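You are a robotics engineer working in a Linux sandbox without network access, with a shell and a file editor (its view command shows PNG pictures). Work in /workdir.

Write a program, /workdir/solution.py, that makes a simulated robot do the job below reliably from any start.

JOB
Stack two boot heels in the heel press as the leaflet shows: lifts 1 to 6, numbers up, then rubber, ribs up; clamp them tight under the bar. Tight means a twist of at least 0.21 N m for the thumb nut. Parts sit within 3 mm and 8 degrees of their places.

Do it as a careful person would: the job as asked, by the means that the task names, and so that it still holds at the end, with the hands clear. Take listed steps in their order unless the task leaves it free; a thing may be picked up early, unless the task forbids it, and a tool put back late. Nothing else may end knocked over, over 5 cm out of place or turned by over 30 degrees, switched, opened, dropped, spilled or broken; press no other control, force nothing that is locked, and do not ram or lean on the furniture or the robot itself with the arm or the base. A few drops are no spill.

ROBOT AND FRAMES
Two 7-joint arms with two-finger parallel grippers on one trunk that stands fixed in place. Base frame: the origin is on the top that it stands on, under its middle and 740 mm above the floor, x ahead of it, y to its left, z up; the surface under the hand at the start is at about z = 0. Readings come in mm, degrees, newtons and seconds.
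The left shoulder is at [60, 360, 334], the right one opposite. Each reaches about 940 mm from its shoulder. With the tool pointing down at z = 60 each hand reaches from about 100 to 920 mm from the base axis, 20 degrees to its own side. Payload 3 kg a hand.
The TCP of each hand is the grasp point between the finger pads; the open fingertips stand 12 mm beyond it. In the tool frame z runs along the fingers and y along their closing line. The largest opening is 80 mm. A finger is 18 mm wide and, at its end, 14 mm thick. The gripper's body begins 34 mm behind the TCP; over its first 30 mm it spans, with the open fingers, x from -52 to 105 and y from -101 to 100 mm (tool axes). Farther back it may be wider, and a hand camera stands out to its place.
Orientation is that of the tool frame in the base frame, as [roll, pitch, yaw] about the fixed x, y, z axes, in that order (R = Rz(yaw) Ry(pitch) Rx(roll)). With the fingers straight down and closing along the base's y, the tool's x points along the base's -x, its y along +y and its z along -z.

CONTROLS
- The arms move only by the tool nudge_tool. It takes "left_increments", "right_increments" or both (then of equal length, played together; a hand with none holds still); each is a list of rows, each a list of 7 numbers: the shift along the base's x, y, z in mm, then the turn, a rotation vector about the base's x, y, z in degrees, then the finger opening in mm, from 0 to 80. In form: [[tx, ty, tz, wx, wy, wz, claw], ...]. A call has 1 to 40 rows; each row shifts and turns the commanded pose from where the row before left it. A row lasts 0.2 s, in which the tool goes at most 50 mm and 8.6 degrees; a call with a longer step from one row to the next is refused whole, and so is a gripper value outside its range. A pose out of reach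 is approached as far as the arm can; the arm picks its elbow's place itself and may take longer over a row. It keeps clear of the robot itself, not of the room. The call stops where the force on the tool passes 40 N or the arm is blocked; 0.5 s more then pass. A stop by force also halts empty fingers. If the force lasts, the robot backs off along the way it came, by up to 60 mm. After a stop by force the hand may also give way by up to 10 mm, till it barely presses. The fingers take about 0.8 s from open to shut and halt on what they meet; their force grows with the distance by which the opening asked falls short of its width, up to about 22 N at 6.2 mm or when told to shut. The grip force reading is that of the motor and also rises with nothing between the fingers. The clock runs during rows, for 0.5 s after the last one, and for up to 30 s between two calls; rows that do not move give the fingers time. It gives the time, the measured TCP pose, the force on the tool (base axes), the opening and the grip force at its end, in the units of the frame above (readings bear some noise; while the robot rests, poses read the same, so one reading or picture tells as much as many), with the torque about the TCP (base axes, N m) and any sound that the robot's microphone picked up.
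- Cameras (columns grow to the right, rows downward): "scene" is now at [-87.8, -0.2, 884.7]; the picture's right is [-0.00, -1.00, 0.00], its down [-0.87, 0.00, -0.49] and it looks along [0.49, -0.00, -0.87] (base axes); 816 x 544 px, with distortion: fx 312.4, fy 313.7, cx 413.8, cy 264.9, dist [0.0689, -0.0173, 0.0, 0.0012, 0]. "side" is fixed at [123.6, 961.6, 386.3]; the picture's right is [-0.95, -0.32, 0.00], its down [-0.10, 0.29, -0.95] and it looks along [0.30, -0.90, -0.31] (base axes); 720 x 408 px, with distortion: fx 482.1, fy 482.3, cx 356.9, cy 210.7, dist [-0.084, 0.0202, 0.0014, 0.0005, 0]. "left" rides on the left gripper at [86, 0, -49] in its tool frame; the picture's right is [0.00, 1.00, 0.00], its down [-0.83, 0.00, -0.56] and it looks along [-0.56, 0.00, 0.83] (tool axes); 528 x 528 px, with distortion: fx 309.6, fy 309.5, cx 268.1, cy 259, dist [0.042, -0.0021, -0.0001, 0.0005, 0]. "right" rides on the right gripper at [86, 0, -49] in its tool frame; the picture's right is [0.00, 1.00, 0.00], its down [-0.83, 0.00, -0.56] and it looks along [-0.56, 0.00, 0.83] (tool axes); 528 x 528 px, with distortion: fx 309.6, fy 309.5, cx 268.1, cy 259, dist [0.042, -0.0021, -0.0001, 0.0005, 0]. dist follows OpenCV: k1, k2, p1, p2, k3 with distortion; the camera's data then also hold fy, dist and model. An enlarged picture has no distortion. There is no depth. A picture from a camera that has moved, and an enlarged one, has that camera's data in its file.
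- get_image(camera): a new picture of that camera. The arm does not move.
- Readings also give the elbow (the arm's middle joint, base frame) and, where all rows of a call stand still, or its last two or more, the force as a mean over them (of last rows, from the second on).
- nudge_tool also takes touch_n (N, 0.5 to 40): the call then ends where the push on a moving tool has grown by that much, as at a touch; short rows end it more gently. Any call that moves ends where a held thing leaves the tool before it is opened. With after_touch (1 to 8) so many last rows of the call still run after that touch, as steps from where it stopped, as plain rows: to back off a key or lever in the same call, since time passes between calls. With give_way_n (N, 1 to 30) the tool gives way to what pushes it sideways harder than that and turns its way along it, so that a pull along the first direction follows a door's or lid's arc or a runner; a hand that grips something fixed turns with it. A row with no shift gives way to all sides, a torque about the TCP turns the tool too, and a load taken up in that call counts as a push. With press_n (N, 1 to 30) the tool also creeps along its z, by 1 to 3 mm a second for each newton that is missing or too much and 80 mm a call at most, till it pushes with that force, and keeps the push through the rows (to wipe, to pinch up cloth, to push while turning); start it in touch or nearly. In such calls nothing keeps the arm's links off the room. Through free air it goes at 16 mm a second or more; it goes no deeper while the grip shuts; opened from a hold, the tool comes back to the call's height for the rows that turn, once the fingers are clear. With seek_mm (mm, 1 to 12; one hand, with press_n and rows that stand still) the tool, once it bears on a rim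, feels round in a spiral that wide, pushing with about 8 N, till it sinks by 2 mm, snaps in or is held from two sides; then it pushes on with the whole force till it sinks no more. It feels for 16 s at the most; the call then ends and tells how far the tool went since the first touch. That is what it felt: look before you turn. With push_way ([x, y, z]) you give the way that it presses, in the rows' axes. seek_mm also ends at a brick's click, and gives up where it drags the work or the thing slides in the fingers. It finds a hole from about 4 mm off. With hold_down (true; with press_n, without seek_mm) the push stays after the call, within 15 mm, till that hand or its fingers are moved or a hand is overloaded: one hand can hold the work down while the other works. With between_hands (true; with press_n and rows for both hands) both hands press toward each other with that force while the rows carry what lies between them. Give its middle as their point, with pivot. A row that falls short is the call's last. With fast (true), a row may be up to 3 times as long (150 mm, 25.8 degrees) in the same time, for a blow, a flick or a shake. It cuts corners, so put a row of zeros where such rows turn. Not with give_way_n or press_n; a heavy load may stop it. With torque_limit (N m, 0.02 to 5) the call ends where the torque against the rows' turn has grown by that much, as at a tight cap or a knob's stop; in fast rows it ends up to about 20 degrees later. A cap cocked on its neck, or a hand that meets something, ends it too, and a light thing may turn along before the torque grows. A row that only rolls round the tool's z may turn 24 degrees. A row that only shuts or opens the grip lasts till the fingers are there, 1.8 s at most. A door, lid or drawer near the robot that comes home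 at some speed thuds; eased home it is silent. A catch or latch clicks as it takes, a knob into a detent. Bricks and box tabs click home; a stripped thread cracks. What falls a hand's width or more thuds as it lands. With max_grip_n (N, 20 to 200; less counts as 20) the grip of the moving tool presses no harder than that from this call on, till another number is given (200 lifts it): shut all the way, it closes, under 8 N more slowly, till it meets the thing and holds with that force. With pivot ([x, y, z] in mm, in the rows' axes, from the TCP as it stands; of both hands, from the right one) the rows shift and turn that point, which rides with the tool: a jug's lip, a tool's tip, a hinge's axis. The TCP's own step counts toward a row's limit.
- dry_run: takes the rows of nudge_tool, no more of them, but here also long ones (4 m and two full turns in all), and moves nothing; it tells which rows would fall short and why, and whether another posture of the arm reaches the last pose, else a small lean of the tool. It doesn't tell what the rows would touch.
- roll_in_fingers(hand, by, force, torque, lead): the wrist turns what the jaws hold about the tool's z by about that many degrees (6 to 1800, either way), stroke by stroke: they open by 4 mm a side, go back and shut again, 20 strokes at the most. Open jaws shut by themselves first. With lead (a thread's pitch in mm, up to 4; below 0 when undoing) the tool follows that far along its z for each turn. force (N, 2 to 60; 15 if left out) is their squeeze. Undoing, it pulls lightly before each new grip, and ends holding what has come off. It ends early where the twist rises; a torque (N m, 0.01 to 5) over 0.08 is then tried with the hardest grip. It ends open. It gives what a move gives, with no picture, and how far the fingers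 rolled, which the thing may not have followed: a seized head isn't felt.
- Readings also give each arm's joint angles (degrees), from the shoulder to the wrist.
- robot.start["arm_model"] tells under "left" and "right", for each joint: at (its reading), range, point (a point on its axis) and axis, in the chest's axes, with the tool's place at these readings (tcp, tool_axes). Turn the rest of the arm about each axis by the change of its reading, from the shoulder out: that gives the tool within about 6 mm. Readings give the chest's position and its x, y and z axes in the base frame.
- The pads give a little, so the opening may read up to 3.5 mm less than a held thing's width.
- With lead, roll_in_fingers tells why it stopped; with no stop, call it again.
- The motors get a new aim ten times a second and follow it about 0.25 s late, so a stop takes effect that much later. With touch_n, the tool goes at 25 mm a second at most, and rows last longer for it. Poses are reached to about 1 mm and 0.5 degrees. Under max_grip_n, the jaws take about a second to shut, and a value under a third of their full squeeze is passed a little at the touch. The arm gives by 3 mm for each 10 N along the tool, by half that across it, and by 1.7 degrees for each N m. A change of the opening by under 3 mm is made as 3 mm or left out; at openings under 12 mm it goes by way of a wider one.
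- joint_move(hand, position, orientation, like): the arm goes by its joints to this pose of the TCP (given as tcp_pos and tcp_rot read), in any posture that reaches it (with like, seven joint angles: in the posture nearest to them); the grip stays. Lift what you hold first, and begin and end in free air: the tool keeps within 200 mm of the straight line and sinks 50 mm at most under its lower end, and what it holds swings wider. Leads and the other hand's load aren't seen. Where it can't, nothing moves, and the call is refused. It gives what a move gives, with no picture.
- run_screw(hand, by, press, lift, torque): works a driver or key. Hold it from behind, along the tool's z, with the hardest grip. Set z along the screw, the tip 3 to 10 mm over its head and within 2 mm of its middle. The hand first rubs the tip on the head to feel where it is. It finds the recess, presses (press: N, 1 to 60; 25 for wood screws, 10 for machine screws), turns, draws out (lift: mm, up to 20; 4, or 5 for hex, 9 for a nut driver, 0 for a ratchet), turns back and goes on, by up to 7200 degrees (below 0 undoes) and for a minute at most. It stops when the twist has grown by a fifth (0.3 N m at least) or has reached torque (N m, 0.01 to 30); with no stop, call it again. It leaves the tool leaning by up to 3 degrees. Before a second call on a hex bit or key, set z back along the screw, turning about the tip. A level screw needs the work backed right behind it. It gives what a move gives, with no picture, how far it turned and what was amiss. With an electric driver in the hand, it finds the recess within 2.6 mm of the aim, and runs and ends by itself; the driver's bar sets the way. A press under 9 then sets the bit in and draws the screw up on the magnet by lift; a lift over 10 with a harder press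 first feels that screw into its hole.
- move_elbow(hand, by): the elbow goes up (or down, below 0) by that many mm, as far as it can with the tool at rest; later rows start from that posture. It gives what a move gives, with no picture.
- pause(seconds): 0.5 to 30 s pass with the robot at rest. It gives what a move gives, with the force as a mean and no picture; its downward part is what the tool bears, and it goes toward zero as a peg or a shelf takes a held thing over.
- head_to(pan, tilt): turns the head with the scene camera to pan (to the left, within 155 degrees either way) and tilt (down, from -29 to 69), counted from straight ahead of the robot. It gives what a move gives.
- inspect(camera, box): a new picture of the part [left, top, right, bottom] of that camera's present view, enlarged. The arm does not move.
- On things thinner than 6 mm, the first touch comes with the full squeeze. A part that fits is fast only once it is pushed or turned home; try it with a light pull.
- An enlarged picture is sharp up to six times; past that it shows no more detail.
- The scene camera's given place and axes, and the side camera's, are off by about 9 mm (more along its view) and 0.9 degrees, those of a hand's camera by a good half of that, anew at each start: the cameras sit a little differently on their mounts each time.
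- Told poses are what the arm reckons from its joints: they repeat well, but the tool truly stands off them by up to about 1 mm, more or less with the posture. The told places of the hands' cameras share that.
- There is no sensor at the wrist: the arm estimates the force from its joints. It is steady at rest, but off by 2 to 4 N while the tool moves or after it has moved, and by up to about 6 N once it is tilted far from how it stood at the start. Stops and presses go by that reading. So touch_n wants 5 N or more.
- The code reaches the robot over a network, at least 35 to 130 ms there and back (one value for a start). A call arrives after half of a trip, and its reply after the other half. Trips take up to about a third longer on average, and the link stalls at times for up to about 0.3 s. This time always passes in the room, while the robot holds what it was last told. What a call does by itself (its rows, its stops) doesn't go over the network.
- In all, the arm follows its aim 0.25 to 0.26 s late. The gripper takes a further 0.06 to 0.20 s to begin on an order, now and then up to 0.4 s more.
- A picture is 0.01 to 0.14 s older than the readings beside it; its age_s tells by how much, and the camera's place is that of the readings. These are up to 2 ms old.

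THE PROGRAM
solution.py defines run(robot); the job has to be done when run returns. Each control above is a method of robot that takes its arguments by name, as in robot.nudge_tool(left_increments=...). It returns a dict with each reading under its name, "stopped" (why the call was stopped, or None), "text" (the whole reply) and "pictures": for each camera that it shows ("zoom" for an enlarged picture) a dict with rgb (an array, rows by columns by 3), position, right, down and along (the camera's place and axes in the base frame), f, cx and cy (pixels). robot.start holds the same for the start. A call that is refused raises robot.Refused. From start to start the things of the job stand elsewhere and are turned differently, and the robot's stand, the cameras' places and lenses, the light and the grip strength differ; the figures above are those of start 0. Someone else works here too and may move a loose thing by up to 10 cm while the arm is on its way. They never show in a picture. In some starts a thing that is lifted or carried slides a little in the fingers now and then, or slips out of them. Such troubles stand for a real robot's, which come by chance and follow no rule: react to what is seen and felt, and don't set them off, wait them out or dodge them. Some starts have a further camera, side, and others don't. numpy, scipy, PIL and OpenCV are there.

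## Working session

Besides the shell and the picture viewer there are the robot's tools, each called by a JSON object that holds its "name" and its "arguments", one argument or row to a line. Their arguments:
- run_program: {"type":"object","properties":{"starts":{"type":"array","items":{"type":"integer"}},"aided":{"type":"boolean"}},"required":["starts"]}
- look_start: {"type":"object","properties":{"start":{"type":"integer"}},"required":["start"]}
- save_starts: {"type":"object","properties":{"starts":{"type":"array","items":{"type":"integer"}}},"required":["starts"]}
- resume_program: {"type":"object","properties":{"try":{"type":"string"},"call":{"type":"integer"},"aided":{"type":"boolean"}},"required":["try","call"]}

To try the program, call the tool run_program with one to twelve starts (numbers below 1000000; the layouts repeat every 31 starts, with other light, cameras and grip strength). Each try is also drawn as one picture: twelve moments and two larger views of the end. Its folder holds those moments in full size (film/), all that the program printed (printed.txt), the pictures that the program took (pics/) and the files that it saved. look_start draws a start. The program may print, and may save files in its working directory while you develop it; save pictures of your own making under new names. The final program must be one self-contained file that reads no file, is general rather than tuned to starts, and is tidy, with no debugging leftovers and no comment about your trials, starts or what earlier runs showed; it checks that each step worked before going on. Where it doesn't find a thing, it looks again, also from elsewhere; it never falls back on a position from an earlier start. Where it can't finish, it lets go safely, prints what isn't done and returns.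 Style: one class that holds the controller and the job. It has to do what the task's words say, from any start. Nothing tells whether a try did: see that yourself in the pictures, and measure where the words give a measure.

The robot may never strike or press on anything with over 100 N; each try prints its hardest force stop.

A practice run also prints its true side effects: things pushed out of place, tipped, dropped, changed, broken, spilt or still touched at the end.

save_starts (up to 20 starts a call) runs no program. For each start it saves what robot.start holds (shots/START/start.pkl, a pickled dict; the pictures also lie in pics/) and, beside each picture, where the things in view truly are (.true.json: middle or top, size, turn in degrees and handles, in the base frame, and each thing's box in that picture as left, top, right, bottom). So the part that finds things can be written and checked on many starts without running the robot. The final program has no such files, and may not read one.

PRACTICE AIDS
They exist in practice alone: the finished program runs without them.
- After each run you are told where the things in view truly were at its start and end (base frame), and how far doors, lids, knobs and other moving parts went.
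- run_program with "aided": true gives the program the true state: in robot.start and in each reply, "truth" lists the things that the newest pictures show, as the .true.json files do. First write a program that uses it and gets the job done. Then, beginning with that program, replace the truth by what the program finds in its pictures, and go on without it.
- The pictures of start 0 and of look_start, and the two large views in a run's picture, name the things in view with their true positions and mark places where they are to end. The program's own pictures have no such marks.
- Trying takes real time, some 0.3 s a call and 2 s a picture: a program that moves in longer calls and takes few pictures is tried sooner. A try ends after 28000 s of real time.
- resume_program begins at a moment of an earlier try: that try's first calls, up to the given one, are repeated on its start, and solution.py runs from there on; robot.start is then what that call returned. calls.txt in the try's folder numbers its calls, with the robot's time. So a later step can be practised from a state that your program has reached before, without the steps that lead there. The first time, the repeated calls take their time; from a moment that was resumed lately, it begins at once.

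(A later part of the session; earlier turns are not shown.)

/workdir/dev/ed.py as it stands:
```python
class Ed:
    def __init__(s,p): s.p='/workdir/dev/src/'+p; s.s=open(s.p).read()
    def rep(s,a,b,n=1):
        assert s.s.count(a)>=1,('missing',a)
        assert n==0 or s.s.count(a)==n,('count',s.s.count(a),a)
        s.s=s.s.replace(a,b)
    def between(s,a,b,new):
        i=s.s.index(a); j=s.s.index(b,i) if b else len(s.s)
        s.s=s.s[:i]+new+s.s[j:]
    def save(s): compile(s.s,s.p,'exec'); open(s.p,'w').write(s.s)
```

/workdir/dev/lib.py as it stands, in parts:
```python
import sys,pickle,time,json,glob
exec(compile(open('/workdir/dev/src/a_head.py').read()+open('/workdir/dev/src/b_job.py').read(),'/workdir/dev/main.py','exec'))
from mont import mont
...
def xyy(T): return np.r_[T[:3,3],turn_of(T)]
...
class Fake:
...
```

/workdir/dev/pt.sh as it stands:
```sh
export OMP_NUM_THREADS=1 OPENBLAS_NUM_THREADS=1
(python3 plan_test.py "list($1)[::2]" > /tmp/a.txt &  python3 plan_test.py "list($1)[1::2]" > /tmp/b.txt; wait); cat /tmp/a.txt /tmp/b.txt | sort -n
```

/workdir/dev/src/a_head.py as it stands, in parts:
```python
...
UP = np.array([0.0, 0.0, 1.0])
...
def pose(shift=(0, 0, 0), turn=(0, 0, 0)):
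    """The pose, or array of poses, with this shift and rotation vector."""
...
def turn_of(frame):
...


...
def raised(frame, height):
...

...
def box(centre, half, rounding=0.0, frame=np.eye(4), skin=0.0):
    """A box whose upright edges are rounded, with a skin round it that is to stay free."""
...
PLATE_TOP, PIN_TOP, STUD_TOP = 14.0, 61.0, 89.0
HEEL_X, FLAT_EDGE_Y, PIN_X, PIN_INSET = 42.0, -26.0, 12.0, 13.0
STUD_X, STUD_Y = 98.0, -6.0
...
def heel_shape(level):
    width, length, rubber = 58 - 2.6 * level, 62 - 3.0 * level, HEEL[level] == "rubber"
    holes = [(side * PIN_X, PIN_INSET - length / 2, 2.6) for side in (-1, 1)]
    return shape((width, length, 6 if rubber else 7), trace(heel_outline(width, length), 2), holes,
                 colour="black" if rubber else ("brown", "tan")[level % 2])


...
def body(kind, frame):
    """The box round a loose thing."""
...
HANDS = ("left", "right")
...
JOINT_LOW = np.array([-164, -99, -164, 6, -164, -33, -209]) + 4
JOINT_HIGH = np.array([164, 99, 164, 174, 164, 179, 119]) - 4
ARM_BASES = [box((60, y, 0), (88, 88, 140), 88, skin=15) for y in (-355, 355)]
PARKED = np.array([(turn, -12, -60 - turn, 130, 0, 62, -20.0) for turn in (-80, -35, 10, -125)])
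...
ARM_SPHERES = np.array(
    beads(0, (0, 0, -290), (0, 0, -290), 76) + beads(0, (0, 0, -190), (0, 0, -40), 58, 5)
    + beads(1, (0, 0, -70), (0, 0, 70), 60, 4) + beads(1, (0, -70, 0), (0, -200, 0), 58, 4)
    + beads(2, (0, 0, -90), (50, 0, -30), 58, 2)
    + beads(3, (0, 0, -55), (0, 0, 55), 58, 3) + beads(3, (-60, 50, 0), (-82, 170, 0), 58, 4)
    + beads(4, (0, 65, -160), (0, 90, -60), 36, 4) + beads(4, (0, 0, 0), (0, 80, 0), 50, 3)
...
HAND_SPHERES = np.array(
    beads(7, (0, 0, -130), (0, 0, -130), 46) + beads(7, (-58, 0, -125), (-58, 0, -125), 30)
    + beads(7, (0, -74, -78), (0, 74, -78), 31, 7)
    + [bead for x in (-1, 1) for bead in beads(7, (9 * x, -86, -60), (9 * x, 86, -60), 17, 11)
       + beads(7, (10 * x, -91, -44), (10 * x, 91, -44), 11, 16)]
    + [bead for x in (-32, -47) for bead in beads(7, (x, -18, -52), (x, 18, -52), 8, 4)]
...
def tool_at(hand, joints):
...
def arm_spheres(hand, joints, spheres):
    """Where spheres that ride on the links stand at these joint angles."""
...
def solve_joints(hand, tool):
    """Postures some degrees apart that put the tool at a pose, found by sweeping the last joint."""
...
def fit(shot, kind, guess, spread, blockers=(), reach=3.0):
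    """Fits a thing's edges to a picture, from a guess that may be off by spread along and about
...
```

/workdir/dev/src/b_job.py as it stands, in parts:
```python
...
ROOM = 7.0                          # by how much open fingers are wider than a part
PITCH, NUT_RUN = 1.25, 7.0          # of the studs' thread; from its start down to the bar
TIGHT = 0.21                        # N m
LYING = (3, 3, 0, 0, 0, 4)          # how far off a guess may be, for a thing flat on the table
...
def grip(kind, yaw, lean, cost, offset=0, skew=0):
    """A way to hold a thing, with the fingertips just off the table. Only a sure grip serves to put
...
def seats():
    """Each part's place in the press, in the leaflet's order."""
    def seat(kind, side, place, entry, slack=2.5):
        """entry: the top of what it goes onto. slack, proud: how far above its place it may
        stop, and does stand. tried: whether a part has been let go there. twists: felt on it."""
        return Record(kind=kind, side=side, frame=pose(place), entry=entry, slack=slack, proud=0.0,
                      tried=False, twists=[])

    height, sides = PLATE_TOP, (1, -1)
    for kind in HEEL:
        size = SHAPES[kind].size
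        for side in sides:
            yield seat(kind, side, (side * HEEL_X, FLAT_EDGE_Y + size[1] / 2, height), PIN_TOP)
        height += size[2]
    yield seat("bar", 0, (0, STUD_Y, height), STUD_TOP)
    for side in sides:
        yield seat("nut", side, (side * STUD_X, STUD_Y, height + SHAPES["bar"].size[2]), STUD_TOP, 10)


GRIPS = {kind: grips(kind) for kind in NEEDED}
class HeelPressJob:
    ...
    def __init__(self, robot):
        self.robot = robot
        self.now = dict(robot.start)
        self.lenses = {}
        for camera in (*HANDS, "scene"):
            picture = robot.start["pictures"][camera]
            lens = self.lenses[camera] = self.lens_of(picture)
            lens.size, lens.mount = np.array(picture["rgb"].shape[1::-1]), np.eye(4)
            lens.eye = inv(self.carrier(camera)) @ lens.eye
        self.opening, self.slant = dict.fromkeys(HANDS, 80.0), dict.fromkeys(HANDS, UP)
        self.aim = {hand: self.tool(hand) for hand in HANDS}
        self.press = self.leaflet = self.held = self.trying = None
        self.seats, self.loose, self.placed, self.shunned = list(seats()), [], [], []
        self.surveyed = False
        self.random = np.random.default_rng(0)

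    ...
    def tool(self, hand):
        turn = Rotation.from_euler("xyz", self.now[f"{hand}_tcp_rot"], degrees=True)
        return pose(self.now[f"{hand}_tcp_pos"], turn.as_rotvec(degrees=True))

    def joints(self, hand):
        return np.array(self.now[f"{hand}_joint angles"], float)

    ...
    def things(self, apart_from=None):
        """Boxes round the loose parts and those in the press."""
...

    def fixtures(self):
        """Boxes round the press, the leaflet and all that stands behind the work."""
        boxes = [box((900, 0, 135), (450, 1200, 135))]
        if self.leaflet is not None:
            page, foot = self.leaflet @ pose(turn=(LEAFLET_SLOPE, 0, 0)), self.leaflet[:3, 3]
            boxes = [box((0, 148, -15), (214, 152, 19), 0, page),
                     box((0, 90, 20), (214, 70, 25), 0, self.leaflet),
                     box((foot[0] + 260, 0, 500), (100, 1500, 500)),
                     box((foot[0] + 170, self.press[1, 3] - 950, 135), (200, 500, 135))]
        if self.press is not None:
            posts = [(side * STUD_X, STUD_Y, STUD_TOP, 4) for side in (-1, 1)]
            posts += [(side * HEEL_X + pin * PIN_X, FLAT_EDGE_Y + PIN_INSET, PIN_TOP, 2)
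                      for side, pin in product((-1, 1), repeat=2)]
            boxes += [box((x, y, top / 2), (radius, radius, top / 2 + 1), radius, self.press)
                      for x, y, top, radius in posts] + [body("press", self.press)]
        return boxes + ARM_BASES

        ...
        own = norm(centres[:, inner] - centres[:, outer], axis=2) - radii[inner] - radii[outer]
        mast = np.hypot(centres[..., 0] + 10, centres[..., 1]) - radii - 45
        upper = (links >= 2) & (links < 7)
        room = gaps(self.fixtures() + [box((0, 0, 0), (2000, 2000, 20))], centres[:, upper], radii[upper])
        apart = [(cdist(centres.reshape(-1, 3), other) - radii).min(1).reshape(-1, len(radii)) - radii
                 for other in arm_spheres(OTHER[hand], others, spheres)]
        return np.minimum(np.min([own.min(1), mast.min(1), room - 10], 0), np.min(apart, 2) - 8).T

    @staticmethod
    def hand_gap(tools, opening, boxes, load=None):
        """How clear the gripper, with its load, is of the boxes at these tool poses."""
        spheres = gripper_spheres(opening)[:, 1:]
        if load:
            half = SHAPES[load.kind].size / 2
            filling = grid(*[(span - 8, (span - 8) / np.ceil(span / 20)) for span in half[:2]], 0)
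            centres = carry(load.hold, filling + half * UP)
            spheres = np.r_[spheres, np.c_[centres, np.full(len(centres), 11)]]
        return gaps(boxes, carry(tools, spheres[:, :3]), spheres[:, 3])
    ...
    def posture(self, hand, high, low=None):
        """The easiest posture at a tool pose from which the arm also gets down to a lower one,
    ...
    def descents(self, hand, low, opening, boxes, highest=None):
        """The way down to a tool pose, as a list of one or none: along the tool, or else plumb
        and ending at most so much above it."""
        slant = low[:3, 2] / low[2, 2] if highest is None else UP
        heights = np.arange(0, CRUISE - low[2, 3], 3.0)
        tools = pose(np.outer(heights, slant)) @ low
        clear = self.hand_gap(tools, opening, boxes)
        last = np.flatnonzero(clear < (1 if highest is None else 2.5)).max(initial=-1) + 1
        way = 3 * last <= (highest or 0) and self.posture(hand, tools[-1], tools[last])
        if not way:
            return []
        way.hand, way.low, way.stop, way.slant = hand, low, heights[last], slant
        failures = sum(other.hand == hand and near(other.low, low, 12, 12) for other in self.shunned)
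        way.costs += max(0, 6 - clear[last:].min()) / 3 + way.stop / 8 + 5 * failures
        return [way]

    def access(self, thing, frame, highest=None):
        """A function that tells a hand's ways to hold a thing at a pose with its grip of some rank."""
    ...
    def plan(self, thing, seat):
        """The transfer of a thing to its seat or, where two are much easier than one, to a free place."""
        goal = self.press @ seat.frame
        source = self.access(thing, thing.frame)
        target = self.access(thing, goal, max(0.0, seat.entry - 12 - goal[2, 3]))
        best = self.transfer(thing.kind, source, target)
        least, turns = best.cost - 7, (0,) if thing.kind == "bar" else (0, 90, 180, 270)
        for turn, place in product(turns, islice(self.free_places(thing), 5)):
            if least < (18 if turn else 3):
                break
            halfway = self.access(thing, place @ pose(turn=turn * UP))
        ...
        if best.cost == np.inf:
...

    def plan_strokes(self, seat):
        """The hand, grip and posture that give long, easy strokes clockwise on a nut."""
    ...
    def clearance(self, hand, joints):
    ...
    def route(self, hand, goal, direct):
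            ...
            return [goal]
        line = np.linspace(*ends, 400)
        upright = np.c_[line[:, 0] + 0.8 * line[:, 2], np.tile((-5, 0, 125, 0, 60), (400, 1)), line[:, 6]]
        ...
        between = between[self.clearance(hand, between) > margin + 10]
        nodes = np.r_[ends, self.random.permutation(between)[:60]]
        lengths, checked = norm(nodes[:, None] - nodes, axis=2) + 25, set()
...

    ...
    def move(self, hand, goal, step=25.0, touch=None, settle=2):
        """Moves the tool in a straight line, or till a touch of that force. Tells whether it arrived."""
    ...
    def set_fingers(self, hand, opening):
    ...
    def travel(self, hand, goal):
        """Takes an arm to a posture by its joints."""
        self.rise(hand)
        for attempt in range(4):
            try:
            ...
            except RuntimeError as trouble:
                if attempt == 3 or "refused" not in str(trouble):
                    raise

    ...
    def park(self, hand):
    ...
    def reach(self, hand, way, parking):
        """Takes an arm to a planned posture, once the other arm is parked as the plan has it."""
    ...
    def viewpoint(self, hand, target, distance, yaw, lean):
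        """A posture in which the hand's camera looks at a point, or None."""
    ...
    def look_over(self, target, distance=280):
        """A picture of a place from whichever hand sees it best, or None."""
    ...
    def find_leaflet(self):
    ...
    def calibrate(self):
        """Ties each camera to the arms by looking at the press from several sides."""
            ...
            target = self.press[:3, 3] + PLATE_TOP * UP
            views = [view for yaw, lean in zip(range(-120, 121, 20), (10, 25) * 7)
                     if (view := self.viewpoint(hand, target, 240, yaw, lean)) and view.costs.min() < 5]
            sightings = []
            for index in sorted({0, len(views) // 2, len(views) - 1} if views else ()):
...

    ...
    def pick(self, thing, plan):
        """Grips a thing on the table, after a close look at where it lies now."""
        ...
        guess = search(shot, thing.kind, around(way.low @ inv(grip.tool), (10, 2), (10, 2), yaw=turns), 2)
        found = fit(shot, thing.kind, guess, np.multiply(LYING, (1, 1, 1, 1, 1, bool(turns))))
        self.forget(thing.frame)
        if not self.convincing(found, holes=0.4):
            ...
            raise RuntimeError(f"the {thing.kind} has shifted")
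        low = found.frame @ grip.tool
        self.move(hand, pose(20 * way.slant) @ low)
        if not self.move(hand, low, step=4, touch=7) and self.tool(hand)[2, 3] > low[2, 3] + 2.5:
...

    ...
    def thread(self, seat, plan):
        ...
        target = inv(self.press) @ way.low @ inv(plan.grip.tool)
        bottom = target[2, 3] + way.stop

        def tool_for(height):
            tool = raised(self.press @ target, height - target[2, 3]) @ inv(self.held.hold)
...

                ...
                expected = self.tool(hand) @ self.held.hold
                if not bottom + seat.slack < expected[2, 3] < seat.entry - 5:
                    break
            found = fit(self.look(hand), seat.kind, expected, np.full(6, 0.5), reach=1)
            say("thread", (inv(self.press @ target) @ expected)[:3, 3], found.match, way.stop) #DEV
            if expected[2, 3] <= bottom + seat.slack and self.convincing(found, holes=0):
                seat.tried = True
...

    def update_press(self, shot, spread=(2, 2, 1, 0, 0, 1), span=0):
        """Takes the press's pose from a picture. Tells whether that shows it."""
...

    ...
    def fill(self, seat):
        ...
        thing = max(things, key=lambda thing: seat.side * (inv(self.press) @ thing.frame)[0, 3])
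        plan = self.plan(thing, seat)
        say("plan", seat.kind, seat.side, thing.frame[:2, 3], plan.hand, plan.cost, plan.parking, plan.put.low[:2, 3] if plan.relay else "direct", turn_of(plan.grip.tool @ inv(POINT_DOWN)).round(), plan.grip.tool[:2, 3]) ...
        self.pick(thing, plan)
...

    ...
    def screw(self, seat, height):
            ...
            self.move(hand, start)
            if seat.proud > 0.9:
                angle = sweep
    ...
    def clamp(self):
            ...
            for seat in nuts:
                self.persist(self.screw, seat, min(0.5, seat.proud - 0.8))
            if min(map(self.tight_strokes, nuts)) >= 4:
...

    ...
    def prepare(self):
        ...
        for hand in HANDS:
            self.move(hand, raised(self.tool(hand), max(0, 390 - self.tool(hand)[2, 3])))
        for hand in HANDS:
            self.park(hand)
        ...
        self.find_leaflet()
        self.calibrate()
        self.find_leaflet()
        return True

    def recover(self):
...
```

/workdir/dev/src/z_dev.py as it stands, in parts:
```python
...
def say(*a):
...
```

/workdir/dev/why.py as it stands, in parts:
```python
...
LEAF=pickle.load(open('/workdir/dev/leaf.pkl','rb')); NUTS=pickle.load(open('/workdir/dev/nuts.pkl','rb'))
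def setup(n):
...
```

```bash
cd /workdir/runs; grep -E "\] (twist|nut|strokes) " 029_start11/notes.txt | awk '{$1=""; printf "%s;", $0}' | sed 's/twist//g; s/  */ /g' | fold -w 200; echo; awk -F'[][]' '$2>=558 && $2<=570' 029_start5/notes.txt | cut -c1-210
```

```text
 strokes 1 right 3.98 120 120 [0. 0. 0.]; nut [-0.25 0.01 -0.05] 7.00; nut [ 0.27 -0.28 -0.14] 7.00; 1 120 -0.01 6.58; 1 120 0.04 6.17; 1 120 -0.01 5.75; 1 120 0.07 5.33; nut [ 0.67 -0.5 -0.06] 5.33; 
1 120 0.03 4.92; 1 120 -0.02 4.50; 1 120 0.00 4.08; 1 120 -0.01 3.67; nut [0.33 0.12 0.14] 3.67; 1 120 0.04 3.25; 1 120 -0.01 2.83; 1 120 0.01 2.42; 1 120 -0.02 2.00; nut [-0.15 0.02 0.08] 2.00; 1 120
 0.02 1.58; 1 120 0.02 1.17; 1 120 -0.05 0.75; 1 38 0.05 0.62; nut [0.08 0.7 0.09] 0.62; 1 24 -0.05 0.53; 1 34 -0.01 0.42; strokes -1 right 2.41 120 120 [0. 0. 0.]; nut [ 0.37 -2. 0.13] 7.00; nut [-0.
18 -0.12 -0.04] 7.00; -1 120 -0.02 6.58; -1 120 0.00 6.17; -1 120 -0.01 5.75; -1 120 -0.01 5.33; nut [-0.73 -0.01 -0.33] 5.33; -1 120 -0.01 4.92; -1 120 0.00 4.50; -1 120 -0.02 4.08; -1 120 -0.03 3.67
; nut [ 0.21 -0.21 -0.52] 3.67; -1 120 0.00 3.25; -1 120 0.01 2.83; -1 120 0.02 2.42; -1 120 0.02 2.00; nut [ 0.06 -0.29 -0.41] 2.00; -1 120 0.02 1.58; -1 120 0.01 1.17; -1 120 0.04 0.75; -1 35 -0.02 
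0.63; nut [ 0.42 -0.66 -0.03] 0.63; -1 38 0.04 0.50; strokes 1 right 4.06 120 120 [0. 0. 0.]; nut [ 0.6 -0.01 -0.07] 0.42; 1 41 0.02 0.27; 1 23 -0.01 0.20; nut [-0.63 -0.12 -0.51] 0.20; 1 45 0.01 0.04
; 1 30 -0.03 -0.07; 1 44 -0.02 -0.22; 1 34 0.00 -0.34; nut [ 0.19 -0.03 -0.66] -0.34; 1 29 0.07 -0.44; strokes -1 right 2.47 120 120 [0. 0. 0.]; nut [0.11 0.18 0.15] 0.50; -1 34 0.01 0.38; -1 26 0.04 
0.29; -1 25 0.01 0.20; nut [0.59 0.11 0.12] 0.20; -1 25 0.01 0.12; -1 37 -0.01 -0.01; -1 43 0.03 -0.16; -1 24 0.08 -0.25; nut [-0.28 0. -0.02] -0.25; -1 27 -0.02 -0.34; strokes 1 right 3.88 120 120 [0
. 0. 0.]; nut [-0.06 0.02 0.1 ] -0.44; 1 39 -0.02 -0.58; 1 33 0.13 -0.69; 1 37 0.16 -0.82; nut [ 1.14 0.4 -0.23] -0.82; 1 29 0.31 -0.92; 1 29 0.35 -1.02; strokes -1 right 2.47 120 120 [0. 0. 0.]; nut 
[ 0.08 -2.06 0.21] -0.34; -1 38 0.15 -0.47; -1 37 0.32 -0.60; -1 37 0.29 -0.73; strokes 1 right 3.90 120 120 [0. 0. 0.]; nut [ 0.7 -0.04 -0.59] -1.02; 1 26 0.28 -1.11; 1 26 0.32 -1.20; strokes -1 righ
t 2.48 120 120 [0. 0. 0.]; nut [ 0.23 0.27 -0.47] -0.73; nut [ 0.1 0.17 -0.81] -0.73; -1 44 0.14 -0.88; -1 43 0.12 -1.03; -1 40 0.19 -1.17; -1 40 0.16 -1.31; nut [ 0.07 -1.71 -0.89] -1.31; -1 30 0.39 
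-1.41; -1 30 0.31 -1.51;
[558]     joint r t892 [253.4 152.9 148.6] q [  41   18   27  126   -2   39 -163] [-1.  0.  1.  0. -1. -0.  1.] F [-0.7 -0.1  0.5] w 35.60 
[559]     joint r t894 [170.8  25.4 134.3] q [ -22   24   89  153  -44   35 -135] [ 0.  2. -1. -0. -2.  1.  2.] F [ 0.7  1.  -0.2] w 35.60 
[560]     nudge r t895 [170.7  25.6 134.4] q [ -22   24   89  153  -44   35 -135]  F [0.6 1.  0. ] w 35.60 
[561]   fit#174 press at [226.1 107.5  -0.9] d [-0.6  1.6 -0.2  0.   0.  -0. ] seen 0.21 match 1.00 holes 0.00
[562] strokes 1 right 5.02 120 120 [0. 0. 0.]
[563]   fit#175 nut at [171.9  25.2  80. ] d [ 0.4 -0.3 -0.1  0.  -0.  -0. ] seen 1.00 match 0.93 holes 0.85
[563] nut [ 0.39 -0.34 -0.11] 7.00
[564]     nudge r t897 [171.9  25.2 114. ] q [ -14   22   79  153  -46   31 -134]  F [-0.3  0.6  0.5] w 35.60 
[565]     nudge r t899 [172.2  25.2  88.9] q [  -3   24   67  152  -52   29 -130]  F [-0.3  1.8  2.4] w 35.60 
[566]   fit#176 nut at [171.3  24.6  80.1] d [ 0.8 -0.3 -0.   0.  -0.  -0. ] seen 1.00 match 0.93 holes 1.00
[566] nut [ 0.8  -0.28 -0.01] 7.00
[567]     nudge r t901 [172.1  25.2  88.9] q [  -3   24   67  152  -52   29 -130]  F [-0.3  1.5  2.2] w 35.60 
[568]     nudge r t907 [172.1  25.   88.8] q [  -4   24   67  152  -52   28 -130]  F [-0.5 -1.3  5.7] w 30.70 
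[569]     nudge r t909 [162.5  23.4  90.9] q [  5  16  62 154 -38  23 -83]  F [1.1 1.1 3.3] w 19.00 stopped in row 9 (right hand): the force on the tool passed its limit at 42 N (the readings are from after the
[569] TROUBLE the right hand did not get there (stopped in row 9 (right hand): the force on the tool passed its limit at 42 N (the readings are from after the stop); the commanded pose is now the measured one)
[570]     nudge r t910 [162.6  22.2  90. ] q [  6  16  62 154 -38  23 -83]  F [ 0.6 -0.9 -0.3] w 26.00 
```

```bash
cd /workdir/dev; cat > t.py <<'E'
from why import *
for n in (10,17,24,11,2,3):
    job=setup(n); target=job.press[:3,3]+14*UP; print(n,job.press[:2,3].round())
    for hand in HANDS:
      if hand=='right' and n not in(10,11): continue
      for d,lean in ((240,10),(240,25),(240,45),(300,10),(300,30),(300,50)):
        o=[job.viewpoint(hand,target,d,yaw,lean) for yaw in range(-160,181,20)]
        print('  ',hand[0],d,lean,' '.join(f'{v.costs.min():2.0f}' if v else ' -' for v in o))
E
python3 t.py
```

```text
10 [244. 401.]
   l 240 10 10 10 10  -  -  -  -  -  -  -  -  -  -  -  - 11  9 10
   l 240 25  -  -  -  -  -  -  -  5  4  4  6  7  -  -  -  -  -  -
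   l 240 45  -  -  -  -  5  2  1  0  0  0  0  0  2  3  -  -  -  -
   l 300 10  -  -  -  -  -  -  -  -  -  -  -  -  -  -  -  -  -  -
   l 300 30  -  -  -  -  -  4  3  2  2  2  2  2  4  -  -  -  -  -
   l 300 50  -  -  -  8  2  1  0  0  1  2  0  0  0  2  4  -  -  -
   r 240 10  -  -  7  7  6  8  -  6  -  -  5  6  7  -  -  -  -  -
   r 240 25  -  -  -  -  3  5  0  0  -  -  -  -  -  -  -  -  -  -
   r 240 45  -  -  -  -  1  1  1  1  -  -  -  -  -  -  -  -  -  -
   r 300 10  4  5  6  7  -  -  -  -  -  -  5  -  5  3  3  3  3  4
   r 300 30  -  -  -  -  2  2  0  0  -  -  -  -  -  -  -  -  -  -
   r 300 50  -  -  -  2  1  1  1  1  -  -  -  -  -  -  -  -  -  -
17 [221. 312.]
   l 240 10 11  -  -  -  -  -  -  -  -  -  -  -  -  - 11 12 14 12
   l 240 25  -  -  -  -  -  -  -  9  -  -  -  -  -  -  -  -  -  -
   l 240 45  -  -  -  3  2  1  0  0  0  1  1  3  -  -  -  -  -  -
   l 300 10  -  -  -  -  -  -  -  -  -  -  -  -  -  -  -  -  -  -
   l 300 30  -  -  -  -  8  3  2  2  2  3  7  -  -  -  -  -  -  -
   l 300 50  -  -  6  2  0  0  0  0  0  0  0  1  3 12  -  -  -  -
24 [219. 299.]
   l 240 10 11  -  -  -  -  -  -  -  -  -  -  -  -  - 11 11 13 11
   l 240 25  -  -  -  -  -  -  9  8  -  -  -  -  -  -  -  -  -  -
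   l 240 45  -  -  -  3  2  1  0  0  0  1  2  3  -  -  -  -  -  -
   l 300 10  -  -  -  -  -  -  -  -  -  -  -  -  -  -  -  -  -  -
   l 300 30  -  -  -  -  7  3  2  2  2  3  -  -  -  -  -  -  -  -
   l 300 50  -  -  7  1  0  0  0  0  0  0  0  1  3  -  -  -  -  -
11 [198.  68.]
   l 240 10  3  2  2  2  2  2  2  2  2  2  3  4  4  4  3  3  3  3
   l 240 25  7  3  2  2  1  0  0  0  1  2  3  9  6  5  5  6  8  6
   l 240 45  -  -  -  2  0  0  0  0  0  2  2 10 11  -  -  -  -  -
   l 300 10  2  2  2  2  2  2  2  2  2  4  2  4  3  2  2  2  2  2
   l 300 30  -  6  5  3  1  0  0  0  0  1  2  5  7  7  6  7  -  -
   l 300 50  -  -  -  2  0  0  0  0  0  1  1  7 14  -  -  -  -  -
   r 240 10  3  3  3  3  3  3  6  3  3  3  3  3  3  3  3  3  3  3
   r 240 25  6  3  2  3  2  1  1  1  0  0  0  0  0  2  3  7  8  7
   r 240 45  -  -  -  7  4  2  1  1  1  0  0  0  1  -  -  5  -  -
   r 300 10  1  1  2  3  4  4  6  6  3  3  2  2  2  2  1  1  1  1
   r 300 30  -  6  2  3  2  1  1  1  0  0  0  0  0  1  4  8  -  -
   r 300 50  -  -  -  7  5  2  1  1  1  0  0  0  1  -  -  8  -  -
2 [262. 102.]
   l 240 10  3  2  2  2  2  2  2  2  2  2  2  3  3  3  3  3  3  3
   l 240 25  3  2  1  0  0  0  0  0  0  1  2  3  8  5  5  5  6 10
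   l 240 45  -  8  3  0  0  0  0  0  0  1  1  3  7  -  -  -  -  -
   l 300 10  2  2  2  2  2  2  2  2  2  2  2  2  3  2  2  2  2  2
   l 300 30  2  1  0  0  0  0  0  0  0  0  1  3  -  7  6  6  7  -
   l 300 50  -  -  4  0  0  0  0  0  0  1  1  2  -  -  -  -  -  -
3 [230. 288.]
   l 240 10 10  -  -  -  -  -  -  -  -  -  -  -  -  - 10 10 11 10
   l 240 25  -  -  -  -  -  8  4  4  6  -  -  -  -  -  -  -  -  -
   l 240 45  -  -  -  2  1  0  0  0  0  0  1  3  -  -  -  -  -  -
   l 300 10  -  -  -  -  -  -  -  -  -  -  -  -  -  -  -  -  -  -
   l 300 30  -  -  -  7  3  2  2  2  2  2  3  -  -  -  -  -  -  -
   l 300 50  -  -  6  1  0  0  0  0  0  0  0  1  3  -  -  -  -  -
```

```bash
cd /workdir/dev; python3 - <<'E'
from ed import Ed
e=Ed('a_head.py')
e.rep("6 if rubber else 7","5 if rubber else 7")
e.save()
e=Ed('b_job.py')
e.rep("PITCH, NUT_RUN = 1.25, 7.0 ","PITCH, NUT_RUN = 1.25, 8.0 ")
e.rep("def seat(kind, side, place, entry, slack=2.5):","def seat(kind, side, place, entry, slack=2.0):")
e.rep("STUD_TOP, 10)","STUD_TOP, 11)")
e.rep("if seat.proud > 0.9:","if seat.proud > 1.7:")
e.rep("min(0.5, seat.proud - 0.8)","min(1.2, seat.proud - 0.8)")
# initial wall
e.rep("boxes = [box((900, 0, 135), (450, 1200, 135))]","boxes = [box((900, 0, 135), (450, 1200, 135)), box((720, 0, 500), (100, 1500, 500))]")
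e.rep('''            self.move(hand, raised(self.tool(hand), max(0, 390 - self.tool(hand)[2, 3])))
''','''            x, _, z = self.tool(hand)[:3, 3]
            self.move(hand, raised(self.aim[hand], max(0, 390 - z)), touch=15)
            self.move(hand, pose((min(0, 440 - x), 0, 0)) @ self.aim[hand], touch=15)
''')
e.rep("way.costs += max(0, 6 - clear[last:].min()) / 3","way.costs += max(0, 6 - clear[last:].min()) ** 2 / 7")
# calibration views
e.between('''            views = [view for yaw, lean in zip(range(-120''','''            sightings = []''','''            views = []
            for yaw in range(-120, 121, 20):
                choices = (self.viewpoint(hand, target, 240, yaw, lean) for lean in (10, 25, 45))
                views += islice((view for view in choices if view and view.costs.min() < 4), 1)
''')
# pick: z free
e.rep('''        found = fit(shot, thing.kind, guess, np.multiply(LYING, (1, 1, 1, 1, 1, bool(turns))))
''','''        found = fit(shot, thing.kind, guess, (3, 3, 0.7, 0, 0, 4 * bool(turns)))
''')
e.rep("        low = found.frame @ grip.tool\n","        found.frame[2, 3] = thing.frame[2, 3]\n        low = found.frame @ grip.tool\n")
# thread
e.rep('''        bottom = target[2, 3] + way.stop
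''','''        bottom = target[2, 3] + way.stop
        low_enough = max(bottom + seat.slack, PIN_TOP - 10)
''')
e.rep("if not bottom + seat.slack < expected[2, 3] < seat.entry - 5:","if not low_enough < expected[2, 3] < seat.entry - 5:")
e.rep("np.full(6, 0.5), reach=1)","np.full(6, 0.5), self.posts(), reach=1)")
e.rep("if expected[2, 3] <= bottom + seat.slack and","if expected[2, 3] <= low_enough and")
e.between('''        if self.press is not None:
            posts =''','''        return boxes + ARM_BASES''','''        if self.press is not None:
            boxes += self.posts() + [body("press", self.press)]
''')
e.rep('''    def fixtures(self):''','''    def posts(self):
        """Boxes round the press's studs and pins."""
        posts = [(side * STUD_X, STUD_Y, STUD_TOP, 4) for side in (-1, 1)]
        posts += [(side * HEEL_X + pin * PIN_X, FLAT_EDGE_Y + PIN_INSET, PIN_TOP, 2)
                  for side, pin in product((-1, 1), repeat=2)]
        return [box((x, y, top / 2), (radius, radius, top / 2 + 1), radius, self.press)
                for x, y, top, radius in posts]

    def fixtures(self):''')
e.save()
E
grep -n "def between" -A8 ed.py; cat > t.py <<'E'
from why import *
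print(sorted(int(LEAF[n][0,3]) for n in range(31)))
S=[Fake(n).start for n in range(31)]
for h in HANDS: P=np.array([s[h+'_tcp_pos'] for s in S]); print(h,P.min(0),P.max(0))
print([ (int(S[n]['right_tcp_pos'][0]),int(S[n]['left_tcp_pos'][0]),int(LEAF[n][0,3])+160) for n in range(31) if LEAF[n][0,3]<500])
for p in PARKED: print(tool_at('right',p)[:3,3], arm_spheres('right',p,np.r_[ARM_SPHERES,HAND_SPHERES])[:,0].max())
E
python3 t.py
```

```text
7:    def between(s,a,b,new):
8-        i=s.s.index(a); j=s.s.index(b,i) if b else len(s.s)
9-        s.s=s.s[:i]+new+s.s[j:]
10-    def save(s): compile(s.s,s.p,'exec'); open(s.p,'w').write(s.s)
[475, 520, 525, 525, 530, 535, 535, 540, 545, 545, 545, 545, 550, 550, 550, 555, 560, 560, 560, 560, 565, 565, 565, 570, 570, 570, 570, 575, 575, 580, 580]
left [300.6 370.  266.1] [514.5 563.5 374.4]
right [481.7 -77.8 269.1] [673.5 109.3 367.2]
[(602, 465, 635)]
[ 297.87 -777.94  339.89] 367.2784319322382
[ 303.75 -774.57  336.6 ] 366.1420738325601
[ 310.99 -766.82  281.14] 370.5057972311047
[ 288.33 -780.88  289.06] 363.88911749755005
```

```bash
cd /workdir/dev; python3 - <<'E'
from ed import Ed
e=Ed('b_job.py')
e.between('''        line = np.linspace(*ends, 400)''','''        nodes = np.r_[ends''','''        line, folds = np.linspace(*ends, 500), self.random.random((500, 2))
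        upright = np.c_[line[:, 0] + 0.8 * line[:, 2], (0, 0, 120, 0, 60) + folds[:, :1] * (-40, 0, 30, 0, 20),
                        line[:, 6]]
        between = line + np.minimum(1.4 * folds[:, 1:], 1) * (upright - line)
        between = np.clip(between + self.random.normal(0, 10, (500, 7)), JOINT_LOW, JOINT_HIGH)
        between = between[self.clearance(hand, between) > margin + 10]
''')
e.rep('''                if attempt == 3 or "refused" not in str(trouble):''','''                if attempt == 4 or "stopped" in str(trouble) or "slipped" in str(trouble):''')
e.rep("for attempt in range(4):","for attempt in range(5):")
e.rep('''        goal = self.press @ seat.frame
        source = self.access(thing, thing.frame)
        target = self.access(thing, goal, max(0.0, seat.entry - 12 - goal[2, 3]))
''','''        source, target = self.access(thing, thing.frame), self.access_to_seat(thing, seat)
''')
e.rep('''    @staticmethod
    def transfer(''','''    def access_to_seat(self, thing, seat):
        """The same for a seat, where a part may be let go once it is well on its pins or studs."""
        goal = self.press @ seat.frame
        return self.access(thing, goal, max(0.0, seat.entry - 12 - goal[2, 3]))

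    @staticmethod
    def transfer(''')
e.rep('''    def update_press(self''','''    def cramped(self, bar, seat):
        """Whether no hand gets the bar into the press with a grip near its middle."""
        ways = self.access_to_seat(bar, seat)
        return not any(ways(hand, rank) for hand in HANDS
                       for rank, grip in enumerate(GRIPS["bar"]) if grip.tool[0, 3] < 40)

    def make_room(self):
        """Draws the press a little away from the nearer arm's base, by the stud at its far end."""
        base = min((solid.frame for solid in ARM_BASES), key=lambda base: norm((base - self.press)[:2, 3]))
        stud = max((raised(self.press @ seat.frame, -22) for seat in self.seats[-2:]),
                   key=lambda stud: norm((stud - base)[:2, 3]))
        ways = self.access(Record(kind="nut"), stud, 0)
        plan = self.transfer("nut", ways, ways)
        if plan.cost == np.inf:
            raise RuntimeError("the press stands too close to an arm's base")
        hand, low, away = plan.hand, plan.pick.low, (stud - base)[:3, 3] * (1, 1, 0)
        self.trying = plan.pick
        self.reach(hand, plan.pick, plan.parking)
        self.set_fingers(hand, plan.grip.width)
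        if not self.move(hand, low, step=4, touch=7):
            raise RuntimeError("a finger met something beside the stud")
        self.set_fingers(hand, 0)
        self.move(hand, pose(18 * away / norm(away)) @ low, step=2, touch=20)
        self.set_fingers(hand, plan.grip.width)
        self.rise(hand)
        shot = self.look_over(self.press[:3, 3], 260)
        if not (shot and self.update_press(shot, span=42)):
            raise RuntimeError("the press is out of sight")

    def update_press(self''')
e.rep('''        plan = self.plan(thing, seat)
''','''        while seat.kind == "bar" and self.cramped(thing, seat) and norm((self.press - self.home)[:2, 3]) < 22:
            self.make_room()
            say("room", self.press[:2, 3], turn_of(self.press)) #DEV
        plan = self.plan(thing, seat)
''')
e.rep("self.press = self.leaflet = self.held = self.trying = None","self.press = self.home = self.leaflet = self.held = self.trying = None")
e.rep('''        self.calibrate()
        self.find_leaflet()
''','''        self.calibrate()
        self.find_leaflet()
        self.home = self.press
''')
e.save()
E
cat > plan_test.py <<'E'
from why import *
class Sim(HeelPressJob):
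    """kinematics only"""
    def put(s,hand,j):
        T=tool_at(hand,np.array(j)); s.now[hand+'_joint angles']=list(j); s.now[hand+'_tcp_pos']=T[:3,3]; s.now[hand+'_tcp_rot']=Rotation.from_matrix(T[:3,:3]).as_euler('xyz',degrees=True)
    def call(s,c,**k):
        s.put(k['hand'],k['like']); s.legs+=1; return dict(stopped=None)
    def rise(s,*a): pass
    def route(s,*a,**k):
        s.routes+=1
        try: return super().route(*a,**k)
        except RuntimeError: s.fails+=1; raise
for n in eval(sys.argv[1]):
    job=setup(n); job.__class__=Sim; job.legs=job.fails=job.routes=0; t=time.time(); o=[]; job.home=job.press
    P,Lf,lo=job.press,job.leaflet,job.loose; job.press=job.leaflet=None; job.loose=[]
    for h in HANDS:
        T=job.tool(h); T[0,3]=min(T[0,3],440); T[2,3]=max(390,T[2,3]); j=solve_joints(h,T); job.put(h,j[norm(j-job.joints(h),axis=1).argmin()])
    try:
        for h in HANDS: job.park(h)
    except RuntimeError: o.append('PARKFAIL')
    job.press,job.leaflet=P,Lf
    for hand in HANDS:
        views=[]; target=P[:3,3]+14*UP
        for yaw in range(-120, 121, 20):
            choices = (job.viewpoint(hand, target, 240, yaw, lean) for lean in (10, 25, 45))
            views += islice((view for view in choices if view and view.costs.min() < 4), 1)
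        o.append(f'v{len(views)}')
        try:
            for i in (0,len(views)//2,-1): job.reach(hand,views[i],views[i].costs.argmin())
            job.park(hand)
        except RuntimeError: o.append('CALFAIL')
    job.loose=lo
    for seat in job.seats:
        th=[x for x in job.loose if x.kind==seat.kind]
        if not th: o.append('--'); job.placed.append(seat); continue
        th=max(th,key=lambda x:seat.side*(inv(job.press)@x.frame)[0,3]); txt=''
        try:
            while seat.kind=='bar' and job.cramped(th,seat) and norm((job.press-job.home)[:2,3])<22:
                base=np.array([60,355.]); st=max((job.press@s.frame for s in job.seats[-2:]),key=lambda s:norm(s[:2,3]-base)); a=st[:2,3]-base; a=inv(job.press)[:2,:2]@(18*a/norm(a))
                sd=np.sign((inv(job.press)@st)[0,3]); job.press=job.press@pose((a[0],a[1]*.38,0),(0,0,sd*np.degrees(a[1]/160))); txt+='~'
            for k in range(3):
                p=job.plan(th,seat); txt+=f"{p.hand[0]}{p.cost:.0f}"+('' if p.grip.sure else '*')
                if seat.kind=='bar': txt+=f"@{p.grip.tool[0,3]:.0f}"
                try:
                    job.reach(p.hand,p.pick,p.parking); job.opening[p.hand]=p.grip.width
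                    job.held=Record(kind=th.kind,hand=p.hand,hold=inv(p.grip.tool)); job.travel(p.hand,p.put.joints[p.parking])
                except RuntimeError: txt+='ROUTE'
                job.held=None
                if not p.relay: break
                txt+='>'; th.frame=p.put.low@inv(p.grip.tool)
        except RuntimeError: txt+=f'NO:{seat.kind[-1] if seat.kind[0]=="l" else seat.kind}({th.frame[0,3]:.0f},{th.frame[1,3]:.0f})'
        o.append(txt); job.loose=[x for x in job.loose if x is not th]; job.placed.append(seat)
    for seat in job.seats[-2:]:
        try: p=job.plan_strokes(seat); o.append(f"S{p.way.hand[0]}{p.sweep}/{p.cost:.0f}"); job.reach(p.way.hand,p.way,p.parking)
        except RuntimeError: o.append('S-NO')
    print(n,job.home[:2,3].astype(int),' '.join(o),f'| {job.fails}/{job.routes} {time.time()-t:.0f}s',flush=True)
E
timeout 570 bash pt.sh "[17,11,10,5,19,15,24,27,30,20]"
```

```text
5 [226 108] v10 v13 r2 NO:1(184,382) r2 r2 l2 l2 l2 r10 r1>l2 l3 l2 r4 l2 l2 r1@-4 r2 r0 Sr120/5 Sr120/2 | 0/52 26s
10 [244 401] v9 v4 l2>r2 l9 r6 l5 r2 l1>l4 r2 l21 l1>r2 l5 l1>r2 l3>l4 r2 l2>l4 r3*@103>l10@-4ROUTE r12 l6 Sr80/6 Sl100/8 | 5/87 80s
11 [198  68] v13 v13 r4 r25*>r2 l14ROUTE r4 l4 l4 r2 r21*>r2 r2 r2 r2 r2>r2 l2 l3>r2 r0*@80>r1@-4 r3 r0 Sr120/4 Sr120/2 | 5/66 51s
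15 [223 104] v10 v13 r4 NO:1(170,295) l5 r2 r2 l3 l2 r2 r2 r3 r1>r2 r2 r2 r1 r1@-4 r2 r0 Sr100/4 Sr120/2 | 0/50 27s
17 [221 312] v9 v10 r5 l11 r2 l5 r2 l1>r3 r5 l5 l1>r3 l6 r5 l1>r2 r3 l21*>r3 ~~r13@46 r0 r3 Sr120/2 Sr60/11 | 0/70 45s
19 [235 293] v9 v13 r2 l5 r2 l7 r2 l2>r3 r2 l12>r2 r3>r2 l5 r2 l2>r2 r1 l4>r2 ~r10@22 r3 r2 Sr120/2 Sr40/8 | 2/75 35s
20 [245 299] v9 v13 r1 l11>r2 r8 l5 r3 l1>r2 r2 l6 r2 l5 r2 l1>r2 r2 l1>r2 l2*@103>r10@34 r0 r2 Sr120/2 Sr100/9 | 0/81 44s
24 [219 299] v9 v10 r2 l15>r3 r2 l11 r2 l2>r5 r2 l6 l1>r2 l1>r3 r1>r2 l1>r5 r2 l1>r3 r11@34 r0 r4 Sr120/2 Sl60/15 | 5/83 54s
27 [233 309] v9 v12 r2 l8 r2 l10 r3 l1>r5 r2 l9ROUTE>r4 r1>r2 l1>r3 r2 l2>r3 r2 l2>r3 r10@22 r0 r3 Sr120/2 Sl60/14 | 5/78 39s
30 [238 411] v9 v4 r2 l9 r2 l5 l12>r2 l5 r2 l4>l4 l7 l5 l7 l0>l4 r2 l1>l4 r2*@103>l10@-4ROUTE l6 l4 Sr80/7 Sl120/7 | 5/74 52s
```

```bash
cd /workdir/dev; grep -E "^\[(7[0-9]|8[0-9])\] plan" ../runs/029_start5/notes.txt; cat > t.py <<'E'
from why import *
for n,xy in ((5,(184,382)),(15,(170,295)),(11,(70,209)),(11,(155,246))):
    job=setup(n); th=min(job.loose,key=lambda t:norm(t.frame[:2,3]-xy)); print(n,th.kind,xyy(th.frame).round())
    boxes=[b for b in job.fixtures()[:-2]+job.things(th)]; R=[]
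    for yaw,lean,skew,off in product((90,0,180,-90),(-30,-25,-10,0,10,20,30,40,50),(0,-12,12,-25,25),(0,-8,8)):
        g=grip(th.kind,yaw,lean,0,off,skew); low=th.frame@g.tool; sl=low[:3,2]/low[2,2]; tools=pose(np.outer(np.arange(0,120,6.),sl))@low
        a=job.hand_gap(tools,g.width+ROOM,ARM_BASES).min(); b=job.hand_gap(tools,g.width+ROOM,boxes).min()
        if a>-6 and b>0:
            for h in HANDS:
                w=job.posture(h,tools[-1],low)
                if w: R.append((round(a,1),round(b,1),yaw,lean,skew,off,h,round(w.costs.min(),1)))
    R.sort(reverse=True)
    for r in R[:7]: print('  ',*r)
    for r in [r for r in R if r[5]==0][:3]: print('   .',*r)
E
python3 t.py
```

```text
[77] plan lift 1 -1 [185.09 383.16] left 17.09 0 [296.18   7.83] [-44.  36.  95.] [-0.64 -3.82]
5 lift 1 [ 184.  382.    0.   -0.   -0. -119.]
   4.0 14.2 180 50 -25 8 left 2.8
   0.3 20.2 180 50 -12 8 left 3.3
   -0.3 7.6 90 50 12 8 right 0.7
   -0.3 7.6 90 50 12 8 left 3.1
   -1.1 13.3 -90 -30 12 -8 right 0.9
   -1.9 3.4 -90 -30 0 -8 right 1.1
   -2.6 14.8 90 50 0 8 right 0.8
   . -3.4 18.4 180 50 -25 0 left 3.1
15 lift 1 [170. 295.   0.   0.   0. -88.]
   -0.5 3.1 -90 -30 -25 -8 right 0.6
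11 lift 1 [ 70. 209.   0.  -0.  -0. -96.]
   30.4 8.5 180 -30 12 -8 right 8.4
   29.5 1.7 180 -30 25 -8 right 9.2
   24.4 9.6 180 -25 12 -8 right 8.5
   22.3 8.7 180 -30 12 0 right 7.7
   21.6 6.4 180 -30 25 0 right 8.1
   16.4 10.9 180 -25 12 0 right 9.0
   14.3 8.0 180 -30 12 8 right 7.3
   . 22.3 8.7 180 -30 12 0 right 7.7
   . 21.6 6.4 180 -30 25 0 right 8.1
   . 16.4 10.9 180 -25 12 0 right 9.0
11 lift 4 [ 155.  246.    0.   -0.   -0. -108.]
   12.7 2.3 -90 -25 -25 -8 right 1.4
   5.5 1.4 -90 -25 -12 0 right 0.6
   4.7 2.3 -90 -25 -25 0 right 1.2
   -2.0 3.9 -90 -25 -12 8 right 0.6
   -3.3 2.3 -90 -25 -25 8 right 1.0
   -3.4 1.6 180 -25 12 0 right 4.1
   . 5.5 1.4 -90 -25 -12 0 right 0.6
   . 4.7 2.3 -90 -25 -25 0 right 1.2
   . -3.4 1.6 180 -25 12 0 right 4.1
```

```bash
cd /workdir/runs; awk -F'[][]' '$2>=78 && $2<=90' 029_start5/notes.txt | cut -c1-170
```

```text
[78]     joint l t147 [315.8 344.5 132.6] q [ 12   5  -4 149  -7  76  -4] [-2. -0.  2.  0. -0. -0.  0.] F [1.3 1.2 0.5] w 80.10 
[79]     nudge l t149 [233.4 369.7  60.6] q [ 11  10  -6 162 -10  57  -3]  F [1.3 0.8 1.3] w 68.10 
[80]   fit#32 lift 1 at [185.1 382.5  -0. ] d [ 0.5  0.3 -0.   0.  -0.  -1.3] seen 1.00 match 0.98 holes 1.00
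[81]     nudge l t151 [204.3 378.   36.1] q [ 10  14  -6 166 -12  50  -2]  F [0.6 1.  1.2] w 68.10 
[82]     nudge l t153 [185.2 384.1  18.3] q [ 12  18  -9 168 -12  44  -2]  F [1.6 0.8 1. ] w 68.10 
[83]     nudge l t155 [185.3 384.1  18.3] q [ 12  18  -9 168 -12  44  -2]  F [1.6 1.  1. ] w 56.40 
[84]     nudge l t158 [318.1 342.2 135.5] q [ 14   5  -5 148  -6  76  -4]  F [-0.4  1.6 -1.8] w 56.40 
[85]     joint l t160 [433.1  36.6 133. ] q [ 23  30   6 110  28  82  27] [ 1.  0. -2. -0.  1.  1. -0.] F [0.5 2.7 0.2] w 56.40 
[86]     nudge l t162 [331.1  15.3  45.8] q [ 28  32  11 124  34  64  24]  F [0.4 0.9 0.8] w 56.40 
[87]     nudge l t165 [303.8   9.4  22.7] q [ 29  34  12 127  37  59  23]  F [0.4 0.5 3.2] w 56.40 stopped in row 11 (left hand): the force on the tool changed by as much
[88]     nudge l t166 [304.    9.5  22.9] q [ 29  34  12 127  37  60  23]  F [0.4 0.9 3.5] w 67.30 
[89]     nudge l t170 [434.6  37.5 135.2] q [ 22  30   7 110  28  82  28]  F [-0.8  0.6 -0.4] w 67.30 
[90]   fit#33 lift 2 at [262.5 -64.6   0. ] d [-0.2  0.5  0.  -0.  -0.  -2.9] seen 1.00 match 0.95 holes 1.00
[90]   fit#33 lift 4 at [259.6 -64.5   0. ] d [ 1.7 -0.4  0.  -0.  -0.  -3. ] seen 1.00 match 0.58 holes 0.92
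[90]   fit#33 lift 6 at [270.2 -58.5   0. ] d [-0.7 -4.   0.   0.   0.  -4.3] seen 1.00 match 0.26 holes 0.04
[90]   fit#33 lift 1 at [299.2   8.9  -0. ] d [ 0.1 -0.9 -0.   0.  -0.   0.3] seen 1.00 match 0.93 holes 1.00
[90]   fit#33 lift 3 at [301.5  11.2   0. ] d [-1.   5.8  0.  -0.   0.  -2.6] seen 1.00 match 0.48 holes 0.00
[90]   fit#33 lift 5 at [305.6  12.3   0. ] d [-0.3 -0.9  0.   0.   0.   5. ] seen 1.00 match 0.36 holes 0.00
[90] plan lift 1 -1 [299.18   8.91] left 1.55 0 direct [-24.  24.  88.] [ 0. -0.]
```

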